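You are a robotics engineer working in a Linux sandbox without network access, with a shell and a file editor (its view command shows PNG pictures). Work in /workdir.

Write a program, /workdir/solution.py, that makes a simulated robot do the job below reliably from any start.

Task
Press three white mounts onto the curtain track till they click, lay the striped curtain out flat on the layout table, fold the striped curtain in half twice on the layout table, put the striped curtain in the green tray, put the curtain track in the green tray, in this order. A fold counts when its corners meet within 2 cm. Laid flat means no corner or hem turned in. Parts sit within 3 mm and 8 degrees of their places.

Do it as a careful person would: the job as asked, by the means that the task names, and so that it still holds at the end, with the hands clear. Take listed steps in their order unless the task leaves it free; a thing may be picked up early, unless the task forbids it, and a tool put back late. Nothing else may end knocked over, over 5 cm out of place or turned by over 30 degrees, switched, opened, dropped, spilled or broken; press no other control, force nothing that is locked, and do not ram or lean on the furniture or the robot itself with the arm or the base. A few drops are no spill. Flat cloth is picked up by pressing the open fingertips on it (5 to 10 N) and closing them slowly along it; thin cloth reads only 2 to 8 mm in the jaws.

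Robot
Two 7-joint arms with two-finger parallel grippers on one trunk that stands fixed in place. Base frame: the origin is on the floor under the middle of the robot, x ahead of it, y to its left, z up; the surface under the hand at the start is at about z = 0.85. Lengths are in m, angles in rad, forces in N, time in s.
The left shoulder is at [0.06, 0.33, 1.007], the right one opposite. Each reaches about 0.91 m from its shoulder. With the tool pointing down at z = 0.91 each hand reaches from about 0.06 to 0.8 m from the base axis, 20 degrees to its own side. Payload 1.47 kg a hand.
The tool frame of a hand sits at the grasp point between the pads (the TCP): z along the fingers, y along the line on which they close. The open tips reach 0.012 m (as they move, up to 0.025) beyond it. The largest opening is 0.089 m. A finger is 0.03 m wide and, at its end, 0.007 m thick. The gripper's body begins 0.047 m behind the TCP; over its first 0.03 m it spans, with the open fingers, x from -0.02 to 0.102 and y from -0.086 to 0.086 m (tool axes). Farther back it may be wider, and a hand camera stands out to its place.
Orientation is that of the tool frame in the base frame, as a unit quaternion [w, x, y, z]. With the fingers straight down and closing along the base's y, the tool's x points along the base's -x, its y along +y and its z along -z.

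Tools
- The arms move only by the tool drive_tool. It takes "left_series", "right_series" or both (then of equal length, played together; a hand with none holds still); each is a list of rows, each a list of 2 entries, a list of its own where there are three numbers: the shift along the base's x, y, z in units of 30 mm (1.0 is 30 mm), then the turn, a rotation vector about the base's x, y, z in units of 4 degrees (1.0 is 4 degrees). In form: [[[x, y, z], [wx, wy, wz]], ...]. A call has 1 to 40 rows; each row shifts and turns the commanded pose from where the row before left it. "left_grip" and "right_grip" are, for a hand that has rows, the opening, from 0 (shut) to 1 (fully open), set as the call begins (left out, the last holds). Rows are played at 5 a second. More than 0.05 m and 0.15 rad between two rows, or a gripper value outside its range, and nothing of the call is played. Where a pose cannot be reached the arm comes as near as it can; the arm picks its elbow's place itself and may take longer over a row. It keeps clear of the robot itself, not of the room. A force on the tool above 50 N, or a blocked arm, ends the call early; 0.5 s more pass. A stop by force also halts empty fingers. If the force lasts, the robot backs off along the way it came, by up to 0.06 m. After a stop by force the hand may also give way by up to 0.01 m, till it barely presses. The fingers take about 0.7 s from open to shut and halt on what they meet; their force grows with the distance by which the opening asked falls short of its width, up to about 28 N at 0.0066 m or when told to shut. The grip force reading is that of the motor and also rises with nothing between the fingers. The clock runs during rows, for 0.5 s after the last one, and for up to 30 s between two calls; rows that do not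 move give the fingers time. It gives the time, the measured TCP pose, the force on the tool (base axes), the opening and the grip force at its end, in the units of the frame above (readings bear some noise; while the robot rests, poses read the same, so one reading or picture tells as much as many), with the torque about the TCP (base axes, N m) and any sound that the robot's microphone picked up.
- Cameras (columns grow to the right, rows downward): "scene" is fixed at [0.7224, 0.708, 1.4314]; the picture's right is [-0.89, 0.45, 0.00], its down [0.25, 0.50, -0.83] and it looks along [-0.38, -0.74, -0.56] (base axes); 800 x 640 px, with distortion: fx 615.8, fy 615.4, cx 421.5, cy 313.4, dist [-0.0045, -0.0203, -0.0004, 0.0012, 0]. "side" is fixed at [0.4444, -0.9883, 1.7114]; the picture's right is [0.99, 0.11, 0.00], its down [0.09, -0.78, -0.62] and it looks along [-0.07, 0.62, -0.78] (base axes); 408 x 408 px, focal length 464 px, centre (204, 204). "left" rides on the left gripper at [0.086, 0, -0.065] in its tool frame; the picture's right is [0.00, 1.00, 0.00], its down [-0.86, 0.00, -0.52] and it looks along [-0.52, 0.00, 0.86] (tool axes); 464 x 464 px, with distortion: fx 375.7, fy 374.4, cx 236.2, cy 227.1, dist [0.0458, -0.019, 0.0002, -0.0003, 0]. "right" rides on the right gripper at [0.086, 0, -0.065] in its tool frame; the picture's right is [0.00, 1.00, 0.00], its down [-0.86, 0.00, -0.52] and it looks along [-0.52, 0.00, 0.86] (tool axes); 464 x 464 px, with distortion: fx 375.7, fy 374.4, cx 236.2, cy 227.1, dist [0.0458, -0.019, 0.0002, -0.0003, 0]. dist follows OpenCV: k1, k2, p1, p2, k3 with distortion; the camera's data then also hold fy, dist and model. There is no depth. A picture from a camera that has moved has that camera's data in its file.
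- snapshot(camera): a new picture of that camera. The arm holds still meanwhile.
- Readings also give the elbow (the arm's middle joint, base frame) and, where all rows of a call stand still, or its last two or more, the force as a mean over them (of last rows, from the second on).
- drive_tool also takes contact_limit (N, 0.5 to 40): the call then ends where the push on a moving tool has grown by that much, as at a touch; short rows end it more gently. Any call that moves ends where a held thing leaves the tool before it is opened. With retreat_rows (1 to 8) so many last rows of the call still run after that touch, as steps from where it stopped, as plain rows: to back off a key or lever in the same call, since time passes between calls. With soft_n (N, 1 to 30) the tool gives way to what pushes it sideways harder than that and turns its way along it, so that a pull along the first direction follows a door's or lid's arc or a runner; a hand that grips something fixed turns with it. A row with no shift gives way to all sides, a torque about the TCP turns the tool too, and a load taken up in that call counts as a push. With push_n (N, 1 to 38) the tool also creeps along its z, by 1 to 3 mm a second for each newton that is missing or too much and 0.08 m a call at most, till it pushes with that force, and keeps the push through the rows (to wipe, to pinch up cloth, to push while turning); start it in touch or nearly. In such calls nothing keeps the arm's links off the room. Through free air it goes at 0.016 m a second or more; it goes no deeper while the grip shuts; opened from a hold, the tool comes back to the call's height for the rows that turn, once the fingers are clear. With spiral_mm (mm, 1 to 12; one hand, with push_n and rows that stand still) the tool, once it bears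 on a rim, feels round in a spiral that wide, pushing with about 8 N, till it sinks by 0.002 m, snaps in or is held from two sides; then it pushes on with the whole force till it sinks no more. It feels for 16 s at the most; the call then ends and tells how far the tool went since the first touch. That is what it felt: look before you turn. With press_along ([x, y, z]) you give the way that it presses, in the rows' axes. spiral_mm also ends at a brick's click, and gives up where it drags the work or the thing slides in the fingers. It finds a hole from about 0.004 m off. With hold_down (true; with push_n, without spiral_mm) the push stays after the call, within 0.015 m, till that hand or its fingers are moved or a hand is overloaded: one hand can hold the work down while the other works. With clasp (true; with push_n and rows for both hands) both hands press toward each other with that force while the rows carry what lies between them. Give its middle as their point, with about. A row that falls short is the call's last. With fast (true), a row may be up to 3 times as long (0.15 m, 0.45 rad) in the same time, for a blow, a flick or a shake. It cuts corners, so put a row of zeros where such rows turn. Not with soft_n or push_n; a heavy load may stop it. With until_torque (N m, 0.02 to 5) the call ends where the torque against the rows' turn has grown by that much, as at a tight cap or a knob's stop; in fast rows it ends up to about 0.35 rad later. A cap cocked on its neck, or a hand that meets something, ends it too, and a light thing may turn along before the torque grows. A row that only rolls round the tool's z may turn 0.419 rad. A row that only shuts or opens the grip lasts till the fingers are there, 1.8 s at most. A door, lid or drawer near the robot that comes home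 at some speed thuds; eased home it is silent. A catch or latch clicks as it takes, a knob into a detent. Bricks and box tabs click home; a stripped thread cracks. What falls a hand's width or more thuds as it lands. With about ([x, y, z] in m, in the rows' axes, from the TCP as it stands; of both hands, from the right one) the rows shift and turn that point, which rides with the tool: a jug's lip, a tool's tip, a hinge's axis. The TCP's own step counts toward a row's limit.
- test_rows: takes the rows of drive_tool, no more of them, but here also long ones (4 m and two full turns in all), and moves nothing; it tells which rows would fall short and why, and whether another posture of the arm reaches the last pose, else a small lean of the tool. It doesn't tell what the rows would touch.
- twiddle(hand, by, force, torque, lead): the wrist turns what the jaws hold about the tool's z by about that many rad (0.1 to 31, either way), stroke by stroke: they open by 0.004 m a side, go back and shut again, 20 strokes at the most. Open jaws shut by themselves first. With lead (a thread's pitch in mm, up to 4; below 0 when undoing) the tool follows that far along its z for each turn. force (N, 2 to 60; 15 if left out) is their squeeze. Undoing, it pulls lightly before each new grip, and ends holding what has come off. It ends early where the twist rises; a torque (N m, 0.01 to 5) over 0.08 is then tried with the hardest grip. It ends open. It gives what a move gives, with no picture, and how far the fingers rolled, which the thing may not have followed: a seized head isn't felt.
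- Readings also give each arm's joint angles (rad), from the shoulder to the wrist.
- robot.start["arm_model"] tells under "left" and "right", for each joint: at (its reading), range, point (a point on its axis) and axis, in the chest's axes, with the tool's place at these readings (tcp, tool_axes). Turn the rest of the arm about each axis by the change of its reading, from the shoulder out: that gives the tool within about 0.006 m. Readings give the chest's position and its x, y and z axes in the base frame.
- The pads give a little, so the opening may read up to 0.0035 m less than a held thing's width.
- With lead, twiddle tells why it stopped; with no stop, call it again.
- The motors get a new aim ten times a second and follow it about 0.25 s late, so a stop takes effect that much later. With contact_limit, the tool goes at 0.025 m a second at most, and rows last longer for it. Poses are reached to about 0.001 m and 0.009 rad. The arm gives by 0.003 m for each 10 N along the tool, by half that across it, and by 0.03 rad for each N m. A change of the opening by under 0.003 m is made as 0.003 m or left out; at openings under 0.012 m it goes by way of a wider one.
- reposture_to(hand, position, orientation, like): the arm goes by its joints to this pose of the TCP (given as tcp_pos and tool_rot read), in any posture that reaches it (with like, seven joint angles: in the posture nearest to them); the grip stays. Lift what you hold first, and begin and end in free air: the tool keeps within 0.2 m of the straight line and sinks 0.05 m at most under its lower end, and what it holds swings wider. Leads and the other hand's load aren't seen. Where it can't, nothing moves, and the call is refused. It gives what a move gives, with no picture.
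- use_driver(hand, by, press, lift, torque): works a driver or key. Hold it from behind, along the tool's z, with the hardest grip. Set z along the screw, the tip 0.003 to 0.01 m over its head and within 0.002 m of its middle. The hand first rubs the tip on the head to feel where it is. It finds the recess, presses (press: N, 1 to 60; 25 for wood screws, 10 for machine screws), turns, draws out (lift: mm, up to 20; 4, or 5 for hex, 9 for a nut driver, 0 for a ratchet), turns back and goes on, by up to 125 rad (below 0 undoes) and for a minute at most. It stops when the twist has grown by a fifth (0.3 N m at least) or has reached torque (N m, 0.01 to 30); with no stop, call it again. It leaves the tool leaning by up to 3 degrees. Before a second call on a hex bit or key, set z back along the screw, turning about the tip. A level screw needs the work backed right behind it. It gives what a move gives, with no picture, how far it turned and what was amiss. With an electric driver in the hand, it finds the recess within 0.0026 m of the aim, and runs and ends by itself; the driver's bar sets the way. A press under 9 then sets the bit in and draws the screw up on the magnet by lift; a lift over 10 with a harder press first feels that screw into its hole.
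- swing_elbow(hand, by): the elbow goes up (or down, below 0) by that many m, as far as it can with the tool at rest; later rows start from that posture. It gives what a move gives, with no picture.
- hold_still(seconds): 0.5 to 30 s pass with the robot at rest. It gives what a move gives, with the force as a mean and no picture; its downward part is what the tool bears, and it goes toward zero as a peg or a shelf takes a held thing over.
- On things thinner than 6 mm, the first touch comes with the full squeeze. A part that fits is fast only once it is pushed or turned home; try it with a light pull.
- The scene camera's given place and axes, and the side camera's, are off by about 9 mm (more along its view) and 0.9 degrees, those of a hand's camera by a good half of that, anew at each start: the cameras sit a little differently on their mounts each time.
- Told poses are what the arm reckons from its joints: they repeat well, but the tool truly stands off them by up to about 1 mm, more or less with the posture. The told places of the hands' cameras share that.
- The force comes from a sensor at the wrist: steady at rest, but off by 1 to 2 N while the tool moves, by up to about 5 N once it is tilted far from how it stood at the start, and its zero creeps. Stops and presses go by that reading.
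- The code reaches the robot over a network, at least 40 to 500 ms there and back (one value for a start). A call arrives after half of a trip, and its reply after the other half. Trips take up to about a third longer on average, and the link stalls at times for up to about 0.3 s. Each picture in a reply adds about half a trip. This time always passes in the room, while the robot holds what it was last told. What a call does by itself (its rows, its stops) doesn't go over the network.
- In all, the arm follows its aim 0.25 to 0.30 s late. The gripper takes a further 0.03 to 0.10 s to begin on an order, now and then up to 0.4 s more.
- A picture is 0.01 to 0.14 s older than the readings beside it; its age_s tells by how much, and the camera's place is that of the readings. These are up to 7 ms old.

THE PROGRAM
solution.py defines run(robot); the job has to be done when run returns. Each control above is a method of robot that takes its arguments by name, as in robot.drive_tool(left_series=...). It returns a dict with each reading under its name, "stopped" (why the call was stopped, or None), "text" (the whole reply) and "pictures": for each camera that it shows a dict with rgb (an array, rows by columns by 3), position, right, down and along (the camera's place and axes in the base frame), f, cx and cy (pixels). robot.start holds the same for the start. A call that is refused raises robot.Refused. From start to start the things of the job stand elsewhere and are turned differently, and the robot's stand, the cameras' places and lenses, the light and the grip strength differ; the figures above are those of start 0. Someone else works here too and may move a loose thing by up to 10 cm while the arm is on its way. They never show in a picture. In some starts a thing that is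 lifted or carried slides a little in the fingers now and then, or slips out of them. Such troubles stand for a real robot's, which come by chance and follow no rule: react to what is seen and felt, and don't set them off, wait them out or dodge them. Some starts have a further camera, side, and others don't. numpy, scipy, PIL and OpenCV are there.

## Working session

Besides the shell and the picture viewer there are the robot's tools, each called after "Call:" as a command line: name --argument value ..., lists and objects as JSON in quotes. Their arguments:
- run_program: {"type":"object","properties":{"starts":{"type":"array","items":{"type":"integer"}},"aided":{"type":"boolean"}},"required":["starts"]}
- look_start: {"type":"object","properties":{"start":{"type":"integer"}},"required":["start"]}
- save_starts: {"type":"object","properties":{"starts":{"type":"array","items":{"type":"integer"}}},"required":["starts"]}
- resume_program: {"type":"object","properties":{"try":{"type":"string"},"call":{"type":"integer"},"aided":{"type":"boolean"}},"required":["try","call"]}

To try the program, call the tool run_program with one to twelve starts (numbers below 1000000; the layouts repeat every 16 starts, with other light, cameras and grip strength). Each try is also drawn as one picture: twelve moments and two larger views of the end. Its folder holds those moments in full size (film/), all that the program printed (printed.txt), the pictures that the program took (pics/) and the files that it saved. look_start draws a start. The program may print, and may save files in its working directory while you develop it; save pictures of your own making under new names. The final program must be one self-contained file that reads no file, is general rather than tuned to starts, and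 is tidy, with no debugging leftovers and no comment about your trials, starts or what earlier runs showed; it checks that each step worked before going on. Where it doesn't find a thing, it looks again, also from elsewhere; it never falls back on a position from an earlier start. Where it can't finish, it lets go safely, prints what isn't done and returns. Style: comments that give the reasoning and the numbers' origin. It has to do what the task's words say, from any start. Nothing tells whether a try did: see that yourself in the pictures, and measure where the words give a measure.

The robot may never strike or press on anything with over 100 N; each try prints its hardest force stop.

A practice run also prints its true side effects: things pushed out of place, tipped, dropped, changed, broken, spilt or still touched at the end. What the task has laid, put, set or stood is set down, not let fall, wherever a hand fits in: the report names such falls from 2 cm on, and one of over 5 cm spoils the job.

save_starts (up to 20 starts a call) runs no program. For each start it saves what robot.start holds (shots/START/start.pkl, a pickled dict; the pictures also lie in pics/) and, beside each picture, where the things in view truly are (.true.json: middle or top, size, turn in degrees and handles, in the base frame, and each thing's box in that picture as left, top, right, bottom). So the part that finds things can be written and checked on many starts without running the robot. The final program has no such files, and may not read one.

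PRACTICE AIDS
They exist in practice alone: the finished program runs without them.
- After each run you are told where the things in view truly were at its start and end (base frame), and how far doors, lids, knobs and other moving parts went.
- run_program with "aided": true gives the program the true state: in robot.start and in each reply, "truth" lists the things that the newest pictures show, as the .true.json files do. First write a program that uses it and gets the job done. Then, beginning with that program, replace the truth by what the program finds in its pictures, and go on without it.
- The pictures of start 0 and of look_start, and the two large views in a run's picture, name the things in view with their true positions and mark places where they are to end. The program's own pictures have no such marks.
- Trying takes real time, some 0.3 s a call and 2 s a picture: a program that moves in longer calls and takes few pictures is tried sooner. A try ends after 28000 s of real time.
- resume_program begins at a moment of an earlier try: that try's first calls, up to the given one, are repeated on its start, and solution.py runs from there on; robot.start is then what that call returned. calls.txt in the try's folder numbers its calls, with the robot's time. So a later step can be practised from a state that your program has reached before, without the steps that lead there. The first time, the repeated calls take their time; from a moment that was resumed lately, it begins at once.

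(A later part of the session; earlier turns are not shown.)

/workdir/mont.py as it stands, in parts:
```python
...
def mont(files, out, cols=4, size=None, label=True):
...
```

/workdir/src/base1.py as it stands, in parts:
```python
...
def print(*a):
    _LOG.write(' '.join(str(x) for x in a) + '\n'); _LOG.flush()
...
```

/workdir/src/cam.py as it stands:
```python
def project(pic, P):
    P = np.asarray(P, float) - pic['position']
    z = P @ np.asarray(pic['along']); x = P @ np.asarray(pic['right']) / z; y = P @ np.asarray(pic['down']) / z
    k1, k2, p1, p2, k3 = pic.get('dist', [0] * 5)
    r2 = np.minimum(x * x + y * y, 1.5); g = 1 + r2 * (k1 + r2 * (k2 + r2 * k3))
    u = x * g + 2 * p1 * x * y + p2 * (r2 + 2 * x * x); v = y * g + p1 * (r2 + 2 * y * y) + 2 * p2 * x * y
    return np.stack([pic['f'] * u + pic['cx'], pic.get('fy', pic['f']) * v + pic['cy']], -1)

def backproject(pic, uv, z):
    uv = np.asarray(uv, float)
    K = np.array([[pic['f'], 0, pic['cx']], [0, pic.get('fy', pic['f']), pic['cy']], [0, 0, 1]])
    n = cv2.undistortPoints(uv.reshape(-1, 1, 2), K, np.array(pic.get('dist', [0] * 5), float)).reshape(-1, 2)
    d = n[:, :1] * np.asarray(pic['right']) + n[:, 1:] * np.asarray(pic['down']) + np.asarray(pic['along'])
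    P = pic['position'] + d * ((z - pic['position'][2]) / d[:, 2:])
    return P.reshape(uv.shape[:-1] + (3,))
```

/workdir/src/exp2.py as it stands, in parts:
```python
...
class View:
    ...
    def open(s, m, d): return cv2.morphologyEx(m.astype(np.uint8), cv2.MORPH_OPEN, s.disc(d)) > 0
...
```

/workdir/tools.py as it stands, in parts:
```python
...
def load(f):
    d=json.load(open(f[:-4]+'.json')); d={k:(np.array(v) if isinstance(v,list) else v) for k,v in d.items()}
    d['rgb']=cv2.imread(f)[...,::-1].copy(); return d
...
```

```bash
cd /workdir; cat src/exp2.py src/exp3.py; cat tools.py mont.py summ.py
```

```text
def reach(h, P):
    z = P.R()[:, 2]; sh = np.append(SHOULDER[h], 1.007)
    d = P.p - 0.247 * z - sh; u = d - z * (d @ z); u /= np.linalg.norm(u)
    return 0.649 - np.linalg.norm(d - 0.076 * u)

def yaw_room(h, p, yaw):
    return PI - abs(wrap(yaw - azimuth(h, p) - PI))

def unit(a): return np.array([math.cos(a), math.sin(a)])
def P3(xy, z): return np.array([xy[0], xy[1], z])

PARK = {'left': Pose([0.33, 0.45, 1.1], PI), 'right': Pose([0.33, -0.45, 1.1], -PI)}
def goto(b, goals, grips={}, z=1.0):
    up = {h: b.pose(h).z(max(b.pos(h)[2], z)) for h in goals}
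    if any(b.pos(h)[2] < z - 0.01 for h in goals): b.move(up)
    over = {h: Pose(P3(g.p, max(g.p[2], z)), legal_yaw(h, g.p, g.yaw), g.lean) for h, g in goals.items()}
    b.move(over, grips, step=0.07, turn=0.28, fast=True, hold=1)
    if any(g.p[2] < z for g in goals.values()): b.move({h: over[h].z(g.p[2]) for h, g in goals.items()}, hold=1)
    for h in goals:
        if b.last[h + '_elbow'][2] < 1.17: b.call('swing_elbow', hand=h, by=0.2); b.show(h)

class View:
    def __init__(s, pic, z=0.852, res=0.0015, box=(0.1, 0.9, -0.5, 0.65)):
        s.res = res; s.x0, s.y0 = box[0], box[2]
        X, Y = np.meshgrid(np.arange(box[0], box[1], res), np.arange(box[2], box[3], res), indexing='ij')
        uv = project(pic, np.stack([X, Y, np.full_like(X, z)], -1)).astype(np.float32)
        im = cv2.GaussianBlur(pic['rgb'].astype(np.float32), (0, 0), 0.7) + 4
        ok = np.ones(im.shape[:2], np.uint8); ok[305:, :105] = 0; ok[305:, 360:] = 0
        a = np.log(im[..., 0] / im[..., 1]); b = np.log(im[..., 1] / im[..., 2])
        w = (a > 0.1) & (a < 0.36) & (b > 0.22) & (b < 0.6) & (ok > 0)
        a -= np.median(a[w]); b -= np.median(b[w])
        f = lambda m: cv2.remap(m, uv[..., 0], uv[..., 1], cv2.INTER_LINEAR)
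        s.a, s.b, s.ok, s.rgb = f(a), f(b), f(ok) > 0, f(pic['rgb'])
    def xy(s, m): return np.argwhere(m) * s.res + [s.x0, s.y0]
    def disc(s, d):
        n = int(round(d / s.res)) | 1
        return cv2.getStructuringElement(cv2.MORPH_ELLIPSE, (n, n))
    def close(s, m, d): return cv2.morphologyEx(m.astype(np.uint8), cv2.MORPH_CLOSE, s.disc(d)) > 0
    def open(s, m, d): return cv2.morphologyEx(m.astype(np.uint8), cv2.MORPH_OPEN, s.disc(d)) > 0
    def grow(s, m, d): return cv2.dilate(m.astype(np.uint8), s.disc(2 * d)) > 0
def biggest(m):
    n, lab, st, _ = cv2.connectedComponentsWithStats(m.astype(np.uint8))
    return lab == 1 + np.argmax(st[1:, 4]) if n > 1 else m
def cloth_masks(v):
    orange = v.open((v.a > 0.17) & (v.b > -0.08) & v.ok, 0.003)
    body = biggest(v.close(orange, 0.04))
    white = (v.b < -0.19) & (v.a < -0.09) & (v.a > -0.32) & v.ok
    tape = v.open(v.close(white, 0.004), 0.009) & v.grow(body, 0.03)
    return body | tape, tape

def look_cloth(b, c, h='left'):
    o = 'right' if h == 'left' else 'left'
    goto(b, {h: Pose([c[0] - 0.08, c[1], 1.25], PI, (0.54, 0)), o: PARK[o]}, {h: 1})
    pic = b.snap(h); b.cur()
    v = View(pic); return v, *cloth_masks(v)

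def pinch(b, goals, w=0.035, push=7):
    hs = list(goals)
    goto(b, {h: goals[h].z(0.94) for h in hs}, {h: w / 0.089 for h in hs}, z=0.97)
    b.move({h: Pose(P3(goals[h].p, 0.879), legal_yaw(h, goals[h].p, goals[h].yaw), goals[h].lean) for h in hs}, step=0.03); b.show(*hs)
    b.move({h: None for h in hs}, hold=2, push_n=push); b.show(*hs)
    r = b.move({h: None for h in hs}, {h: 0 for h in hs}, hold=0, push_n=push); b.show(*hs)
    return r

def release(b, hs, w=0.03):
    b.move({h: None for h in hs}, {h: w / 0.089 for h in hs})
    b.move({h: b.pose(h).by([0, 0, 0.09]) for h in hs})

def track_truth(b):
    t = b.thing('curtain track')[0]; return np.array(t['centre'][:2]), rad(t['yaw'])

def clearance(pts, obst):
    return np.linalg.norm(np.asarray(pts)[:, None] - obst[None], axis=2).min()

def move_track(b, to, ang_to, obst, mounted, hands=('left', 'right')):
    c, ang = track_truth(b); best = None
    for h in hands:
        for flip in (0, PI):
            a = ang + flip
            for off in ((-0.075, -0.038, 0.038, 0.075) if mounted else (-0.09, -0.06, -0.03, 0, 0.03, 0.06, 0.09)):
                for pitch in (0, -0.2, 0.2, -0.4, 0.4, -0.55, 0.55):
                    g = Pose(P3(c + off * unit(a), 0.8785 + 0.012 * abs(pitch)), a, pitch * unit(a))
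                    for a2 in (ang_to, ang_to + PI):
                        e = Pose(P3(to + off * unit(a2), g.p[2]), a2, pitch * unit(a2))
                        m = min(reach(h, g.z(0.93)), reach(h, e.z(0.93)))
                        room = min(yaw_room(h, g.p, a), yaw_room(h, e.p, a2))
                        n = unit(a + PI / 2)
                        cl = clearance([g.p[:2] + s * 0.026 * n for s in (-1, 1)], obst)
                        if m < 0.01 or room < 0.5: continue
                        cost = abs(off) * 10 + abs(pitch) + 0.1 * abs(legal_yaw(h, g.p, a) - legal_yaw(h, e.p, a2)) + 50 * max(0, 0.035 - cl)
                        if best is None or cost < best[0]: best = cost, h, g, e
    if best is None: return False
    _, h, g, e = best; o = 'right' if h == 'left' else 'left'
    print('TRACK', best[0], h, g.p, g.yaw, g.lean, e.p, e.yaw)
    goto(b, {h: g.z(0.96), o: PARK[o]}, {h: 1}); b.snap(h)
    b.move({h: b.pose(h).at(g.p)}, {h: 0.45}); b.move({h: None}, {h: 0}); b.show(h)
    e.yaw = legal_yaw(h, e.p, e.yaw)
    b.move({h: [b.pose(h).z(0.96), e.z(0.96), e.by([0, 0, 0.01])]}); b.snap(h)
    b.move({h: e.by([0, 0, -0.01])}, contact_limit=4); b.show(h)
    release(b, [h], 0.045); b.snap(h)
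    return True

def mounts_stage(b):
    tx, ty = b.thing('layout table')[0]['top'][:2]
    M = [np.array(t['centre'][:2]) for t in b.thing('track mount')]
    goto(b, {h: Pose([0.5, SIDE[h] * 0.16, 0.99], 0) for h in SIDE}); b.snap('left'); b.snap('right')
    goto(b, {h: Pose([0.52, SIDE[h] * 0.16, 0.99], PI) for h in SIDE}); b.snap('left'); b.snap('right')
    goto(b, {h: Pose([0.48, ty + 0.1 + SIDE[h] * 0.2, 1.25], PI, (0.54, 0)) for h in SIDE}); pl = b.snap('left'); b.snap('right'); b.snap('scene')
    v = View(pl); body, tape = cloth_masks(v); heap = v.xy(body)[::40]
    c, ang = track_truth(b)
    studs = lambda c, a: [c + k * 0.115 * unit(a) for k in (-1, 0, 1)]
    good = lambda c, a: all(reach(h, Pose(P3(s, 0.92), 0)) > 0.01 for s in studs(c, a) for h in SIDE)
    obst = np.vstack([heap] + M)
    if not good(c, ang):
        best = max(((min(0.07, clearance([np.array([x, y]) + t * unit(a) for t in np.linspace(-0.156, 0.156, 14)], obst)) - 0.01 * abs(x - 0.48), x, y, a) for x in np.arange(0.38, 0.6, 0.02) for y in np.arange(max(-0.1, ty - 0.1), 0.1, 0.02) for a in np.arange(0, PI, PI / 12) if good(np.array([x, y]), a) and y - 0.156 * abs(math.sin(a)) > ty - 0.21 and x - 0.156 * abs(math.cos(a)) > tx - 0.26))
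        print('ASSEMBLY', best)
        if not move_track(b, np.array(best[1:3]), best[3], obst, False): return
    err = [0, 0.0008, 0.0016]
    for k, m in enumerate(M):
        goto(b, PARK); b.snap('scene')
        m = min([np.array(t['centre'][:2]) for t in b.thing('track mount') if t['centre'][2] < 0.866] or [m], key=lambda q: np.linalg.norm(q - m))
        c, ang = track_truth(b); stud = studs(c, ang)[k]
        obst = np.vstack([heap] + M[k + 1:] + [c + t * unit(ang) for t in np.linspace(-0.156, 0.156, 30)])
        best = None
        for h in SIDE:
            for a in np.arange(0, 2 * PI, PI / 12):
                for pitch in (0, -0.2, 0.2, -0.35, 0.35, -0.5, 0.5):
                    g = Pose(P3(m, 0.868), a, pitch * unit(a)); g.p -= 0.011 * g.R()[:, 2]
                    if reach(h, g.by([0, 0, 0.05])) < 0.01 or yaw_room(h, m, a) < 0.5: continue
                    cl = clearance([m + s * 0.03 * unit(a + PI / 2) + t * unit(a) for s in (-1, 1) for t in (-0.012, 0.012)], obst)
                    cost = 2 * abs(pitch) + 50 * max(0, 0.03 - cl) - 0.1 * yaw_room(h, m, a) + np.linalg.norm(m - SHOULDER[h])
                    if best is None or cost < best[0]: best = cost, h, g, pitch
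        _, h, g, pitch = best; o = 'right' if h == 'left' else 'left'
        print('MOUNT', h, g.p, g.yaw, g.lean)
        goto(b, {h: g.by([0, 0, 0.05]), o: PARK[o]}, {h: 1}); b.snap(h)
        b.move({h: b.pose(h).at(g.p)}, {h: 0.55}); b.move({h: None}, {h: 0}); b.show(h); b.snap(h)
        g = b.pose(h)
        a2 = legal_yaw(h, stud, g.yaw - azimuth(h, m) + azimuth(h, stud))
        d = Rot.from_rotvec([0, 0, a2 - g.yaw]).apply(g.p - P3(m, 0.85))
        e = Pose(P3(stud, 0.862) + d + [err[k], 0, 0], a2, pitch * unit(a2))
        b.move({h: [g.by([0, 0, 0.06]), e.by([0, 0, 0.048]), e.by([0, 0, 0.03])]}, hold=1); b.snap(h); print(b.thing('track mount'))
        b.move({h: e.by([0, 0, 0.011])}, hold=1); b.show(h); print('target', e.p)
        r = b.move({h: e.by([0, 0, -0.012])}, contact_limit=25); b.show(h)
        b.snap(h); print(b.thing('track mount'), b.thing('curtain track'))
        release(b, [h], 0.05); b.snap(h); print(b.thing('track mount'), b.thing('curtain track'))
    b.snap('scene')
    move_track(b, np.array([tx + 0.2, ty - 0.33]), PI / 2, heap, True, ['right']) or move_track(b, np.array([tx - 0.05, ty - 0.18]), 0, heap, True, ['right'])

def corners(b): return np.array(b.thing('striped curtain')[0]['own_corners'])
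def tape_ends(v, tape):
    T = v.xy(tape); c = T.mean(0); d = np.linalg.svd(T - c, full_matrices=False)[2][0]; d = d * np.sign(d[1])
    t = (T - c) @ d
    return T[t > t.max() - 0.025].mean(0), T[t < t.min() + 0.025].mean(0), d
def arc(a, e, height, lean, n=10):
    out = []
    for t in np.linspace(0, 1, n + 1)[1:]:
        s = (1 - math.cos(PI * t)) / 2
        P = a.mix(e, s); P.p[2] += height * math.sin(PI * t); out.append(P)
    return out
def tip_pose(xy, z, yaw, lean):
    P = Pose(P3(xy, z), yaw, lean); P.p -= 0.025 * P.R()[:, 2]; return P

def unfold(b, tx, ty):
    v, body, tape = look_cloth(b, (tx - 0.05, ty + 0.38)); L, R, d = tape_ends(v, tape)
    pinch(b, {'left': Pose(P3(R + [0, 0.006], 0), rad(90))})
    P = b.pose('left'); to = np.array([min(tx + 0.02, 0.48), max(ty - 0.18, -0.19), 0.905])
    b.move({'left': [P.z(0.905), P.at(to)]}, {'left': 0}, step=0.03); b.show('left'); b.cur()
    release(b, ['left'])
    v, body, tape = look_cloth(b, (tx - 0.05, to[1] + 0.18)); L, R, d = tape_ends(v, tape)
    pinch(b, {'left': Pose(P3(L, 0), math.atan2(d[1], d[0]) + PI)})
    P = b.pose('left')
    b.move({'left': [P.z(0.895), Pose([0.53, P.p[1] + 0.17, 0.895], rad(270))]}, {'left': 0}, step=0.03); b.show('left'); b.cur()
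    release(b, ['left'])

def lay(b, tx, ty, w):
    v, body, tape = look_cloth(b, (0.45, 0.1)); L, R, d = tape_ends(v, tape); a = math.atan2(d[1], d[0])
    pinch(b, {'left': Pose(P3(L, 0), a + PI), 'right': Pose(P3(R, 0), a)}, w)
    half = np.linalg.norm(L - R) / 2 - 0.01; yc = max(0, ty + 0.03); x0 = max(0.22, tx - 0.27)
    at = lambda x, z: {h: Pose([x, yc + SIDE[h] * half, z], SIDE[h] * rad(270)) for h in SIDE}
    b.move({h: [b.pose(h).z(0.93), at(x0 + 0.05, 1.22)[h]] for h in SIDE}, {h: 0 for h in SIDE}); b.show(); b.cur()
    b.move({h: b.pose(h).by([0, SIDE[h] * 0.05, 0]) for h in SIDE}, contact_limit=3); b.show()
    half = (b.pos('left')[1] - b.pos('right')[1]) / 2 - 0.002
    b.move(at(x0, 1.22), hold=3); b.snap('scene'); b.cur()
    b.move({h: [at(x0 + 0.26, 0.93)[h], at(x0 + 0.39, 0.89)[h], at(x0 + 0.40, 0.879)[h]] for h in SIDE}, step=0.03); b.show(); b.snap('scene'); b.cur()
    release(b, list(SIDE))
    look_cloth(b, (x0 + 0.24, yc))

def run(robot):
    b = Bot(robot); n = int(os.getcwd().split('start')[-1])
    k = {1: 0, 2: 1, 4: 2, 6: 3, 7: 4, 8: 5, 11: 6, 12: 7, 14: 8, 15: 9, 0: 10, 13: 11}[n % 16]
    w1, d1, lean1 = [(0.025, 0.012, 0), (0.025, 0.012, 0.5), (0.025, 0.004, 0), (0.025, 0.004, 0.5), (0.04, 0.006, 0), (0.04, 0.006, 0.5)][k % 6]
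    w2, d2, f2 = [(0.03, 0.005, 7), (0.03, 0.016, 7), (0.05, 0.005, 7), (0.05, 0.026, 7), (0.05, 0.012, 12), (0.03, 0.016, 14)][k // 2]
    print('VARIANT', w1, d1, lean1, '|', w2, d2, f2)
    tx, ty = b.thing('layout table')[0]['top'][:2]
    mounts_stage(b)
    print('CLOTH')
    unfold(b, tx, ty)
    print('LAY')
    lay(b, tx, ty, 0.03)
    print('FOLD1')
    C = corners(b)[:, :2]
    u = (C[3] - C[2]) / np.linalg.norm(C[3] - C[2]); a = math.atan2(u[1], u[0]); f = np.array([u[1], -u[0]])
    src = {'left': C[3] - 0.017 * u - d1 * f, 'right': C[2] + 0.017 * u - d1 * f}
    eat = d1 + w1 / 2
    dst = {'left': C[0] - 0.017 * u + eat * f * 0.5, 'right': C[1] + 0.017 * u + eat * f * 0.5}
    pinch(b, {'left': Pose(P3(src['left'], 0), a + PI), 'right': Pose(P3(src['right'], 0), a)}, w1); b.snap('left')
    paths = {h: arc(b.pose(h), tip_pose(dst[h], 0.858, b.pose(h).yaw, lean1 * f), 0.11, 0) for h in SIDE}
    b.move(paths, {h: 0 for h in SIDE}, step=0.03); b.show(); b.snap('left'); b.snap('scene'); b.cur()
    b.move({h: None for h in SIDE}, {h: 0.025 / 0.089 for h in SIDE})
    b.move({h: b.pose(h).by(P3(-0.06 * math.tan(lean1) * f, 0.06)) for h in SIDE}, step=0.02)
    look_cloth(b, C.mean(0) - [0.08, 0])
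    print('FOLD2')
    C2 = corners(b)[:, :2]
    src = (C2[0] + C2[3]) / 2 + 0.075 * f - d2 * u; dst = (C2[1] + C2[2]) / 2 + 0.075 * f + (d2 + w2 / 2) * 0.5 * u
    goto(b, PARK)
    pinch(b, {'right': Pose(P3(src, 0), a + PI / 2)}, w2, f2); b.snap('right')
    P = b.pose('right'); path = arc(P, tip_pose(dst, 0.862, P.yaw, 0.5 * u), 0.13, 0)
    b.move({'right': path[:5]}, {'right': 0}, step=0.03); b.show('right'); b.snap('scene'); b.snap('right'); b.cur()
    b.move({'right': path[5:]}, step=0.03); b.show('right'); b.snap('right'); b.cur()
    b.move({'right': None}, {'right': 0.025 / 0.089})
    b.move({'right': b.pose('right').by(P3(-0.03 * u, 0.06))}, step=0.02)
    look_cloth(b, C.mean(0) - [0.08, 0.08])
import json, cv2, numpy as np, glob, os, sys
exec(open('/workdir/src/cam.py').read())
def load(f):
    d=json.load(open(f[:-4]+'.json')); d={k:(np.array(v) if isinstance(v,list) else v) for k,v in d.items()}
    d['rgb']=cv2.imread(f)[...,::-1].copy(); return d
def ortho(pic,x0,x1,y0,y1,res=0.001,z=0.852,grid=0.05):
    # up = +x, left = +y
    xs=np.arange(x1,x0,-res); ys=np.arange(y1,y0,-res)
    X,Y=np.meshgrid(xs,ys,indexing='ij')
    uv=project(pic,np.stack([X,Y,np.full_like(X,z)],-1)).astype(np.float32)
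    im=cv2.remap(pic['rgb'][...,::-1].copy(),uv[...,0],uv[...,1],cv2.INTER_CUBIC)
    if grid:
        for x in np.arange(np.ceil(x0/grid)*grid,x1,grid):
            r=int((x1-x)/res); cv2.putText(im,'%.2f'%x,(0,r),0,0.4,(255,255,0),1)
            for y in np.arange(np.ceil(y0/grid)*grid,y1,grid):
                c=int((y1-y)/res); cv2.drawMarker(im,(c,r),(255,255,0),0,5)
        for y in np.arange(np.ceil(y0/grid)*grid,y1,grid):
            cv2.putText(im,'%.2f'%y,(int((y1-y)/res)-14,10),0,0.4,(255,255,0),1)
    return im
def highs(run, zmin=1.25):
    return [f for f in sorted(glob.glob(f'/workdir/runs/{run}/pics/*.png')) if ('left' in f or 'right' in f) and not os.path.basename(f).startswith('000') and json.load(open(f[:-4]+'.json'))['position'][2]>zmin and json.load(open(f[:-4]+'.json'))['along'][2]<-0.95]
def tag(im,t):
    cv2.putText(im,t,(3,14),0,0.45,(0,0,0),3); cv2.putText(im,t,(3,14),0,0.45,(255,255,0),1); return im
import sys, cv2, numpy as np, os
def mont(files, out, cols=4, size=None, label=True):
    ims=[cv2.imread(f) if isinstance(f,str) else f for f in files]
    if size: ims=[cv2.resize(i,(size,int(size*i.shape[0]/i.shape[1])),interpolation=cv2.INTER_AREA) for i in ims]
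    h=max(i.shape[0] for i in ims); w=max(i.shape[1] for i in ims)
    cols=min(cols,len(ims)); rows=(len(ims)+cols-1)//cols
    W=np.zeros((rows*h,cols*w,3),np.uint8)
    for k,i in enumerate(ims):
        y,x=(k//cols)*h,(k%cols)*w
        W[y:y+i.shape[0],x:x+i.shape[1]]=i
        if label and isinstance(files[k],str):
            t=os.path.basename(files[k])[:-4]
            cv2.putText(W,t,(x+3,y+14),0,0.45,(0,0,0),3); cv2.putText(W,t,(x+3,y+14),0,0.45,(255,255,0),1)
    cv2.imwrite(out,W)
if __name__=='__main__':
    mont(sys.argv[4:],sys.argv[1],int(sys.argv[2]),int(sys.argv[3]) or None)
import sys,re,glob
for d in sys.argv[1:]:
    L=open(d+'/log.txt').read().split('\n'); i=L.index('LAY') if 'LAY' in L else len(L)
    print('==',d[5:],[l for l in L if 'VARIANT' in l]); last=''; ws=[]
    for l in L[i:]:
        if l.startswith('   CURTAIN'):
            if ws: print('   w:',' '.join(ws)); ws=[]
            t=l[10:].replace('0.','.').replace(', ',' ').replace('] [','|')
            if t!=last: print('  ',t)
            last=t
        elif l.startswith('    '):
            m=re.search(r'(\w+) \[.*?, .*?, (.*?)\].* F \[(.*?), (.*?), (.*?)\] w (\S+) gf (\S+)',l); 
            if float(m[6])<0.02: ws.append(f'{m[1][0]}{float(m[6])*1000:.1f}/{float(m[7]):.0f}')
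        elif 'stopped' in l and 'as was asked' not in l: ws.append('!'+l.split('stopped')[1][:60])
        elif l and l[0].isupper(): print(l)
```

```bash
cd /workdir; ls runs/005_start13 runs/005_start13/pics | head -150 | tr '\n' ' '; python3 - <<'E'
import sys; sys.path.insert(0,'/workdir')
from mont import mont
import glob
fs=[f'shots/{i}/pics/000_scene.png' for i in range(16)]
import os
print(os.listdir('shots/0/pics'))
mont(fs[:8],'view/m.png',4,480)
E
```

```text
runs/005_start13: calls.txt film film.png log.txt pics printed.txt solution.py  runs/005_start13/pics: 000_left.json 000_left.png 000_right.json 000_right.png 000_scene.json 000_scene.png 000_side.json 000_side.png 004_left.json 004_left.png 005_right.json 005_right.png 009_left.json 009_left.png 010_right.json 010_right.png 013_left.json 013_left.png 015_right.json 015_right.png 016_scene.json 016_scene.png 019_right.json 019_right.png 024_right.json 024_right.png 029_right.json 029_right.png 033_scene.json 033_scene.png 036_left.json 036_left.png 040_left.json 040_left.png 043_left.json 043_left.png 046_left.json 046_left.png 050_left.json 050_left.png 053_scene.json 053_scene.png 056_left.json 056_left.png 060_left.json 060_left.png 062_left.json 062_left.png 066_left.json 066_left.png 070_left.json 070_left.png 073_scene.json 073_scene.png 077_left.json 077_left.png 080_left.json 080_left.png 083_left.json 083_left.png 086_left.json 086_left.png 090_left.json 090_left.png 091_scene.json 091_scene.png 095_right.json 095_right.png 101_right.json 101_right.png 105_right.json 105_right.png 109_left.json 109_left.png 122_left.json 122_left.png 135_left.json 135_left.png 145_scene.json 145_scene.png 147_scene.json 147_scene.png 152_left.json 152_left.png 159_left.json 159_left.png 162_left.json 162_left.png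 163_scene.json 163_scene.png 168_left.json 168_left.png 179_right.json 179_right.png 181_scene.json 181_scene.png 182_right.json 182_right.png 184_right.json 184_right.png 189_left.json 189_left.png ['000_scene.png', '000_left.json', '000_left.png', '000_side.true.json', '000_scene.json', '000_scene.true.json', '000_right.true.json', '000_right.png', '000_left.true.json', '000_side.json', '000_right.json', '000_side.png']
```

View /workdir/view/m.png

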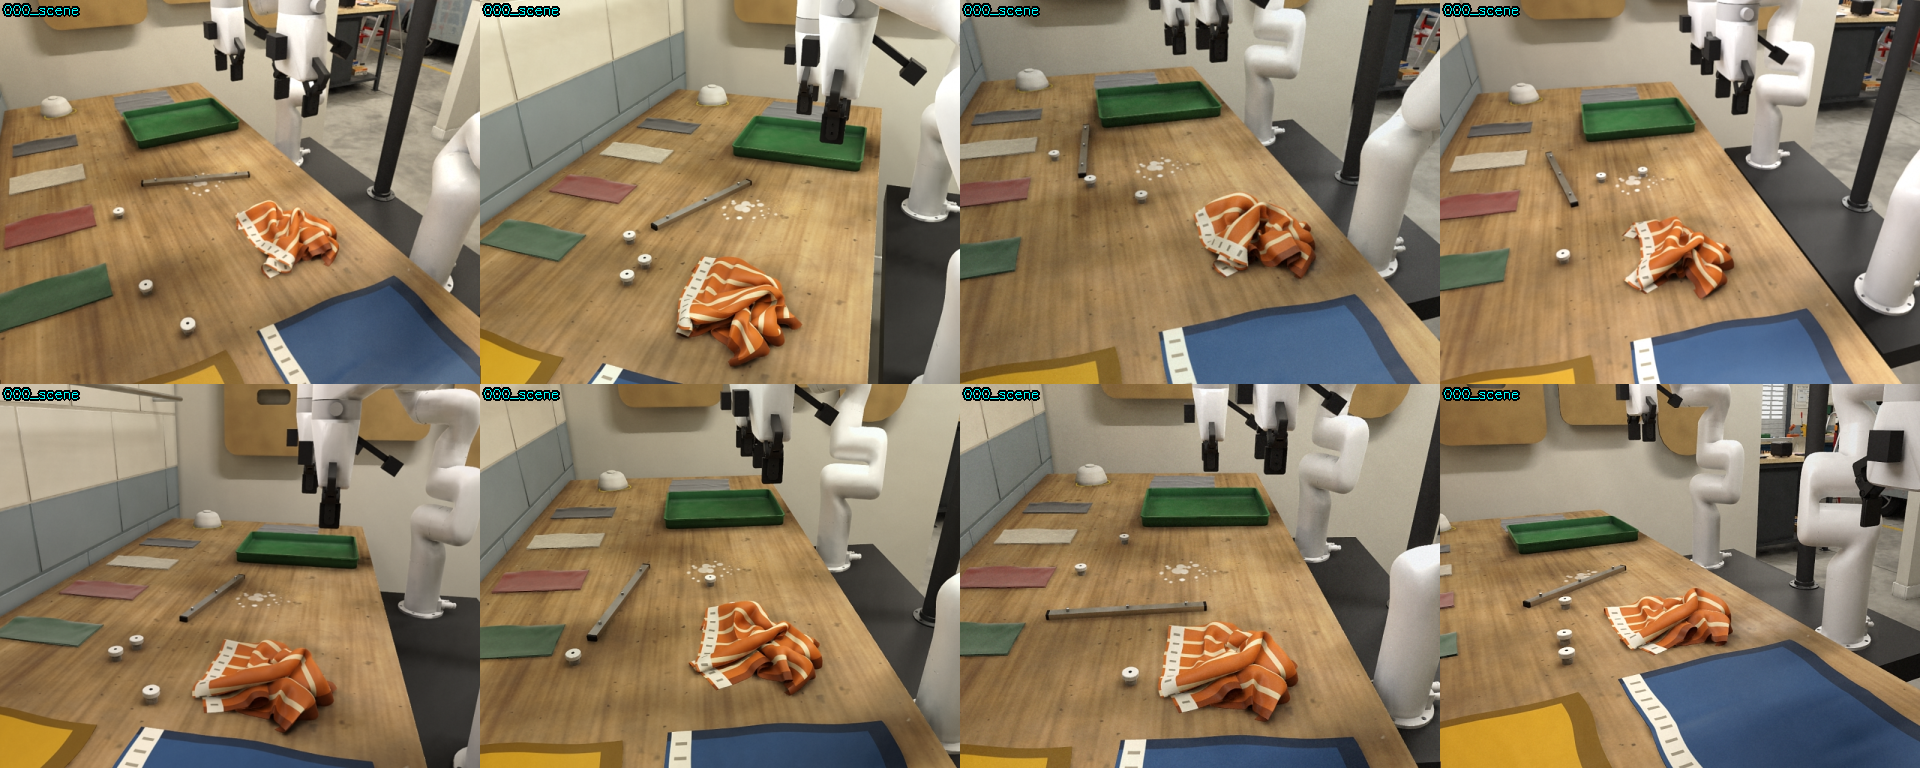

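```bash
cd /workdir; P=runs/005_start13/pics; python3 mont.py view/m.png 4 0 $P/004_left.png $P/009_left.png $P/013_left.png $P/015_right.png $P/019_right.png $P/036_left.png $P/040_left.png $P/043_left.png $P/046_left.png $P/050_left.png $P/062_left.png $P/090_left.png; sed -n 1,75p runs/005_start13/log.txt | cut -c1-260
```

```text
VARIANT 0.04 0.006 0.5 | 0.03 0.016 14
[1 drive_tool real 8.5 sim 5.5] 
[2 drive_tool real 3.3 sim 1.1] 
[3 snapshot real 1.8 sim 0.0] 
[4 snapshot real 1.8 sim 0.0] 
[5 drive_tool real 4.8 sim 4.2] 
[6 drive_tool real 2.8 sim 1.1] 
[7 snapshot real 2.0 sim 0.0] 
[8 snapshot real 1.7 sim 0.0] 
[9 drive_tool real 1.7 sim 1.9] 
[10 drive_tool real 2.8 sim 1.9] 
[11 snapshot real 1.4 sim 0.0] 
[12 snapshot real 2.2 sim 0.0] 
[13 snapshot real 2.4 sim 0.0] 
ASSEMBLY (np.float64(0.07), np.float64(0.4800000000000001), np.float64(0.08000000000000004), np.float64(0.2617993877991494))
TRACK 0.020943951023931942 right [ 0.63   -0.111   0.8785] 3.612831551628262 [-0. -0.] [0.48   0.08   0.8785] 3.4033920413889427
[14 drive_tool real 3.8 sim 3.5] 
[15 drive_tool real 1.7 sim 1.3] 
[16 snapshot real 1.5 sim 0.0] 
[17 drive_tool real 2.1 sim 1.5] 
[18 drive_tool real 4.1 sim 1.4] 
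    right [0.6295, -0.1109, 0.8786] yaw -153 lean [-0. -0.] F [-0.3, 0.0, 0.2] w 0.018 gf 27.6 j7 -0.262 elb 1.2229
[19 drive_tool real 6.4 sim 2.9] 
[20 snapshot real 1.8 sim 0.0] 
[21 drive_tool real 3.2 sim 1.9] stopped in row 1 (right hand): the force on the tool changed by as much as was asked; the commanded pose now lies on the row's line, as far along as the tool got
    right [0.4807, 0.0803, 0.8787] yaw -165 lean [ 0. -0.] F [-0.3, -0.3, 0.2] w 0.018 gf 28.0 j7 0.391 elb 1.24
[22 drive_tool real 2.7 sim 1.2] 
[23 drive_tool real 2.0 sim 1.2] 
[24 snapshot real 1.5 sim 0.0] 
[25 drive_tool real 1.8 sim 2.1] 
[26 drive_tool real 5.1 sim 3.4] 
[27 snapshot real 3.4 sim 0.0] 
MOUNT left [0.654 0.393 0.879] 3.141592653589793 [-0.  0.]
[28 drive_tool real 2.5 sim 2.4] 
[29 drive_tool real 2.3 sim 1.3] 
[30 snapshot real 1.7 sim 0.0] 
[31 drive_tool real 2.3 sim 1.6] 
[32 drive_tool real 3.1 sim 1.4] 
    left [0.6545, 0.3926, 0.8793] yaw 180 lean [0. 0.] F [-0.5, 0.5, 0.0] w 0.0252 gf 28.2 j7 -0.316 elb 1.2279
[33 snapshot real 1.4 sim 0.0] 
[34 drive_tool real 6.9 sim 4.0] 
[35 snapshot real 2.8 sim 0.0] 
[{'name': 'track mount', 'centre': [0.369, 0.052, 0.903], 'size': [0.026, 0.026, 0.022], 'yaw': -171.0, 'tilt': 1, 'foot_top_z': [0.892, 0.914]}, {'name': 'track mount', 'centre': [0.686, 0.185, 0.861], 'size': [0.026, 0.026, 0.022], 'yaw': 41.0, 'tilt': 0, 'f
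[36 drive_tool real 3.1 sim 1.6] 
    left [0.3691, 0.0504, 0.9024] yaw 132 lean [0. 0.] F [-0.2, 0.0, -0.4] w 0.0252 gf 28.0 j7 -0.086 elb 1.3041
target [0.36895453 0.05059651 0.8913    ]
[37 drive_tool real 3.9 sim 1.7]  heard: snap
    left [0.3704, 0.0484, 0.8901] yaw 132 lean [ 1. -0.] F [-5.2, 4.1, 19.7] w 0.0252 gf 27.8 j7 -0.087 elb 1.3031
[38 snapshot real 1.6 sim 0.0] 
[{'name': 'track mount', 'centre': [0.37, 0.049, 0.873], 'size': [0.026, 0.026, 0.022], 'yaw': -171.0, 'tilt': 5, 'foot_top_z': [0.861, 0.886]}, {'name': 'track mount', 'centre': [0.686, 0.185, 0.861], 'size': [0.026, 0.026, 0.022], 'yaw': 41.0, 'tilt': 0, 'fo
[39 drive_tool real 3.3 sim 2.1] 
[40 drive_tool real 3.3 sim 1.3] 
[41 snapshot real 1.5 sim 0.0] 
[{'name': 'track mount', 'centre': [0.37, 0.05, 0.873], 'size': [0.026, 0.026, 0.022], 'yaw': -171.0, 'tilt': 0, 'foot_top_z': [0.862, 0.884]}, {'name': 'track mount', 'centre': [0.686, 0.185, 0.861], 'size': [0.026, 0.026, 0.022], 'yaw': 41.0, 'tilt': 0, 'foo
[42 drive_tool real 1.6 sim 1.3] 
[43 drive_tool real 3.6 sim 2.3] 
[44 snapshot real 2.4 sim 0.0] 
MOUNT left [0.686 0.185 0.879] 2.8797932657906435 [-0.  0.]
[45 drive_tool real 4.4 sim 2.9] 
[46 drive_tool real 1.8 sim 1.4] 
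[47 snapshot real 1.4 sim 0.0] 
[48 drive_tool real 1.7 sim 1.6] 
[49 drive_tool real 4.0 sim 1.7] 
    left [0.686, 0.1853, 0.8785] yaw 165 lean [-0.  0.] F [-0.4, 0.1, 0.0] w 0.0252 gf 27.8 j7 -0.204 elb 1.195
[50 snapshot real 1.5 sim 0.0] 
[51 drive_tool real 6.1 sim 3.2] 
[52 snapshot real 1.6 sim 0.0] 
[{'name': 'track mount', 'centre': [0.37, 0.05, 0.873], 'size': [0.026, 0.026, 0.022], 'yaw': -171.0, 'tilt': 0, 'foot_top_z': [0.862, 0.884]}, {'name': 'track mount', 'centre': [0.482, 0.081, 0.903], 'size': [0.026, 0.026, 0.022], 'yaw': 23.0, 'tilt': 0, 'foo
[53 drive_tool real 2.8 sim 1.5] 
    left [0.4819, 0.0804, 0.9012] yaw 147 lean [ 0. -0.] F [-0.3, 0.4, -0.1] w 0.0252 gf 28.1 j7 -0.089 elb 1.289
target [0.48189102 0.08028586 0.8905    ]
[54 drive_tool real 3.4 sim 1.7]  heard: snap
    left [0.483, 0.078, 0.8891] yaw 147 lean [ 1. -1.] F [-5.6, 2.0, 17.3] w 0.0252 gf 28.3 j7 -0.098 elb 1.288
[55 snapshot real 1.6 sim 0.0] 
[{'name': 'track mount', 'centre': [0.371, 0.05, 0.873], 'size': [0.026, 0.026, 0.022], 'yaw': -171.0, 'tilt': 0, 'foot_top_z': [0.862, 0.884]}, {'name': 'track mount', 'centre': [0.483, 0.079, 0.873], 'size': [0.026, 0.026, 0.022], 'yaw': 23.0, 'tilt': 4, 'fo
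```

View /workdir/view/m.png

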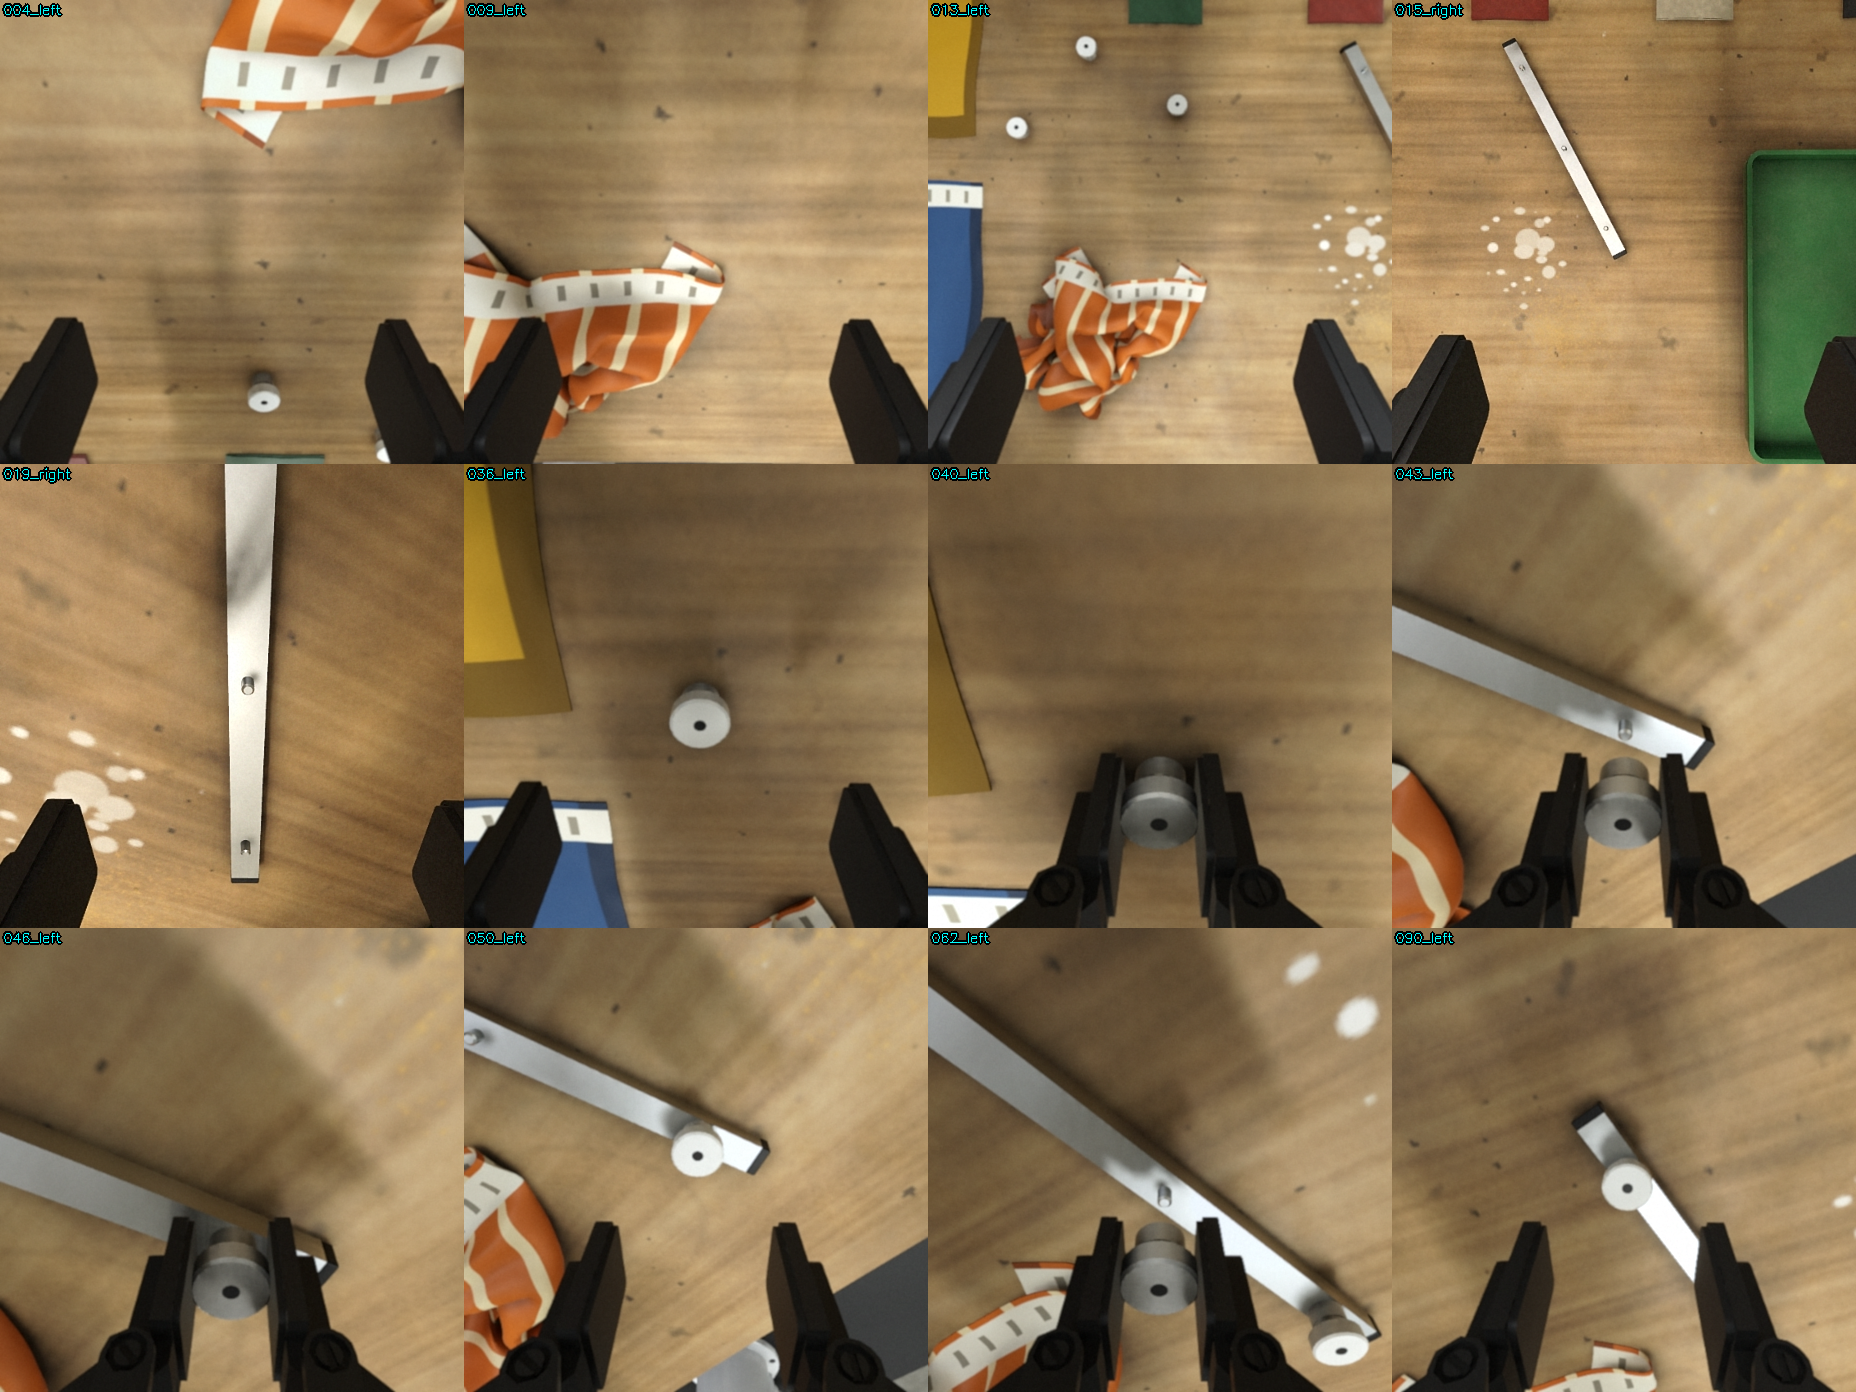

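```bash
cd /workdir; for d in runs/004* runs/005*; do n=$(grep -c "left the tool" $d/log.txt); t=$(grep -o "'centre': \[[^]]*\], 'size': \[0.026, 0.026, 0.022\], 'yaw': [-0-9.]*, 'tilt': [0-9]*" $d/log.txt | sed "s/.*centre': //; s/, 'size.*tilt'//" | awk -F: '$2>20' | sort -u | tr '\n' ' '); echo $d slips=$n $(grep -n "left the tool" $d/log.txt | cut -d: -f1 | tr '\n' ' ') $t; done; python3 - <<'E'
import json,glob
for i in range(16):
    T={}
    for f in glob.glob(f'shots/{i}/pics/*.true.json'):
        d=json.load(open(f)); d=d if isinstance(d,list) else d.get('things',d)
        for t in d: T[(t['name'],str(t.get('centre',t.get('top'))))]=t
    print(i,[(k[0][:6],k[1]) for k in T if k[0] in('layout table','track mount','curtain track')])
E
```

```text
runs/004_start0 slips=0 [0.546, 0.079, 0.873]: 50 [0.585, 0.054, 0.861]: 180
runs/004_start1 slips=0
runs/004_start10 slips=0 [0.381, 0.015, 0.876]: 28
runs/004_start13 slips=0
runs/004_start14 slips=0
runs/004_start2 slips=0
runs/004_start3 slips=0
runs/004_start5 slips=1 65
runs/004_start9 slips=0 [0.638, 0.075, 0.861]: 180
runs/005_start0 slips=0
runs/005_start1 slips=2 96 210
runs/005_start11 slips=2 26 121 [0.633, -0.054, 0.861]: 180
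runs/005_start12 slips=1 209
runs/005_start13 slips=0
runs/005_start14 slips=1 194
runs/005_start15 slips=0 [0.595, 0.18, 0.861]: 72
runs/005_start2 slips=1 233
runs/005_start4 slips=0 [0.46, 0.159, 0.861]: 71 [0.478, 0.087, 0.904]: 74 [0.48, 0.086, 0.882]: 76 [0.707, 0.169, 0.861]: 71 [0.72, 0.164, 0.862]: 74 [0.722, 0.215, 0.861]: 71
runs/005_start6 slips=0
runs/005_start7 slips=0 [0.376, 0.108, 0.876]: 22 [0.377, 0.107, 0.876]: 29
runs/005_start8 slips=0
0 [('curtai', '[0.461, -0.178, 0.86]'), ('track ', '[0.642, 0.292, 0.861]'), ('track ', '[0.693, -0.101, 0.861]'), ('track ', '[0.687, 0.17, 0.861]'), ('layout', '[0.44, -0.2, 0.85]')]
1 [('curtai', '[0.598, 0.0, 0.86]'), ('track ', '[0.696, 0.197, 0.861]'), ('track ', '[0.638, 0.317, 0.861]'), ('track ', '[0.628, 0.263, 0.861]'), ('layout', '[0.49, -0.05, 0.85]')]
2 [('curtai', '[0.623, -0.159, 0.86]'), ('track ', '[0.613, 0.039, 0.861]'), ('track ', '[0.697, -0.12, 0.861]'), ('track ', '[0.51, 0.138, 0.861]'), ('layout', '[0.44, -0.05, 0.85]')]
3 [('curtai', '[0.748, -0.176, 0.86]'), ('track ', '[0.738, 0.171, 0.861]'), ('track ', '[0.525, -0.139, 0.861]'), ('track ', '[0.64, -0.133, 0.861]'), ('layout', '[0.54, -0.15, 0.85]')]
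4 [('curtai', '[0.606, -0.048, 0.86]'), ('track ', '[0.706, 0.279, 0.861]'), ('track ', '[0.688, 0.232, 0.861]'), ('track ', '[0.594, 0.386, 0.861]'), ('layout', '[0.49, -0.1, 0.85]')]
5 [('curtai', '[0.646, 0.013, 0.86]'), ('track ', '[0.45, -0.033, 0.861]'), ('track ', '[0.704, 0.223, 0.861]'), ('track ', '[0.41, 0.095, 0.861]'), ('layout', '[0.44, -0.15, 0.85]')]
6 [('curtai', '[0.559, 0.172, 0.86]'), ('track ', '[0.532, 0.379, 0.861]'), ('track ', '[0.684, -0.001, 0.861]'), ('track ', '[0.606, -0.179, 0.861]'), ('layout', '[0.44, -0.05, 0.85]')]
7 [('curtai', '[0.58, 0.003, 0.86]'), ('track ', '[0.679, 0.287, 0.861]'), ('track ', '[0.641, 0.124, 0.861]'), ('track ', '[0.691, 0.358, 0.861]'), ('layout', '[0.54, -0.1, 0.85]')]
8 [('curtai', '[0.549, 0.208, 0.86]'), ('track ', '[0.752, 0.315, 0.861]'), ('track ', '[0.633, 0.29, 0.861]'), ('track ', '[0.592, 0.111, 0.861]'), ('layout', '[0.49, 0.0, 0.85]')]
9 [('curtai', '[0.569, 0.241, 0.86]'), ('track ', '[0.608, 0.463, 0.861]'), ('track ', '[0.654, 0.336, 0.861]'), ('track ', '[0.622, -0.045, 0.861]'), ('layout', '[0.44, 0.0, 0.85]')]
10 [('curtai', '[0.658, -0.145, 0.86]'), ('track ', '[0.698, 0.057, 0.861]'), ('track ', '[0.616, 0.248, 0.861]'), ('track ', '[0.574, -0.012, 0.861]'), ('layout', '[0.54, -0.1, 0.85]')]
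11 [('curtai', '[0.751, -0.066, 0.86]'), ('track ', '[0.614, 0.13, 0.861]'), ('track ', '[0.503, -0.06, 0.861]'), ('track ', '[0.663, 0.184, 0.861]'), ('layout', '[0.54, -0.15, 0.85]')]
12 [('curtai', '[0.624, -0.045, 0.86]'), ('track ', '[0.581, 0.025, 0.861]'), ('track ', '[0.701, -0.223, 0.861]'), ('track ', '[0.68, 0.247, 0.861]'), ('layout', '[0.44, -0.2, 0.85]')]
13 [('curtai', '[0.63, -0.111, 0.86]'), ('track ', '[0.654, 0.393, 0.861]'), ('track ', '[0.686, 0.185, 0.861]'), ('track ', '[0.76, 0.304, 0.861]'), ('layout', '[0.49, -0.1, 0.85]')]
14 [('curtai', '[0.514, 0.087, 0.86]'), ('track ', '[0.774, 0.117, 0.861]'), ('track ', '[0.689, 0.384, 0.861]'), ('track ', '[0.637, -0.196, 0.861]'), ('layout', '[0.54, -0.05, 0.85]')]
15 [('curtai', '[0.63, 0.068, 0.86]'), ('track ', '[0.695, 0.218, 0.861]'), ('track ', '[0.566, 0.225, 0.861]'), ('track ', '[0.678, -0.032, 0.861]'), ('layout', '[0.49, 0.0, 0.85]')]
```

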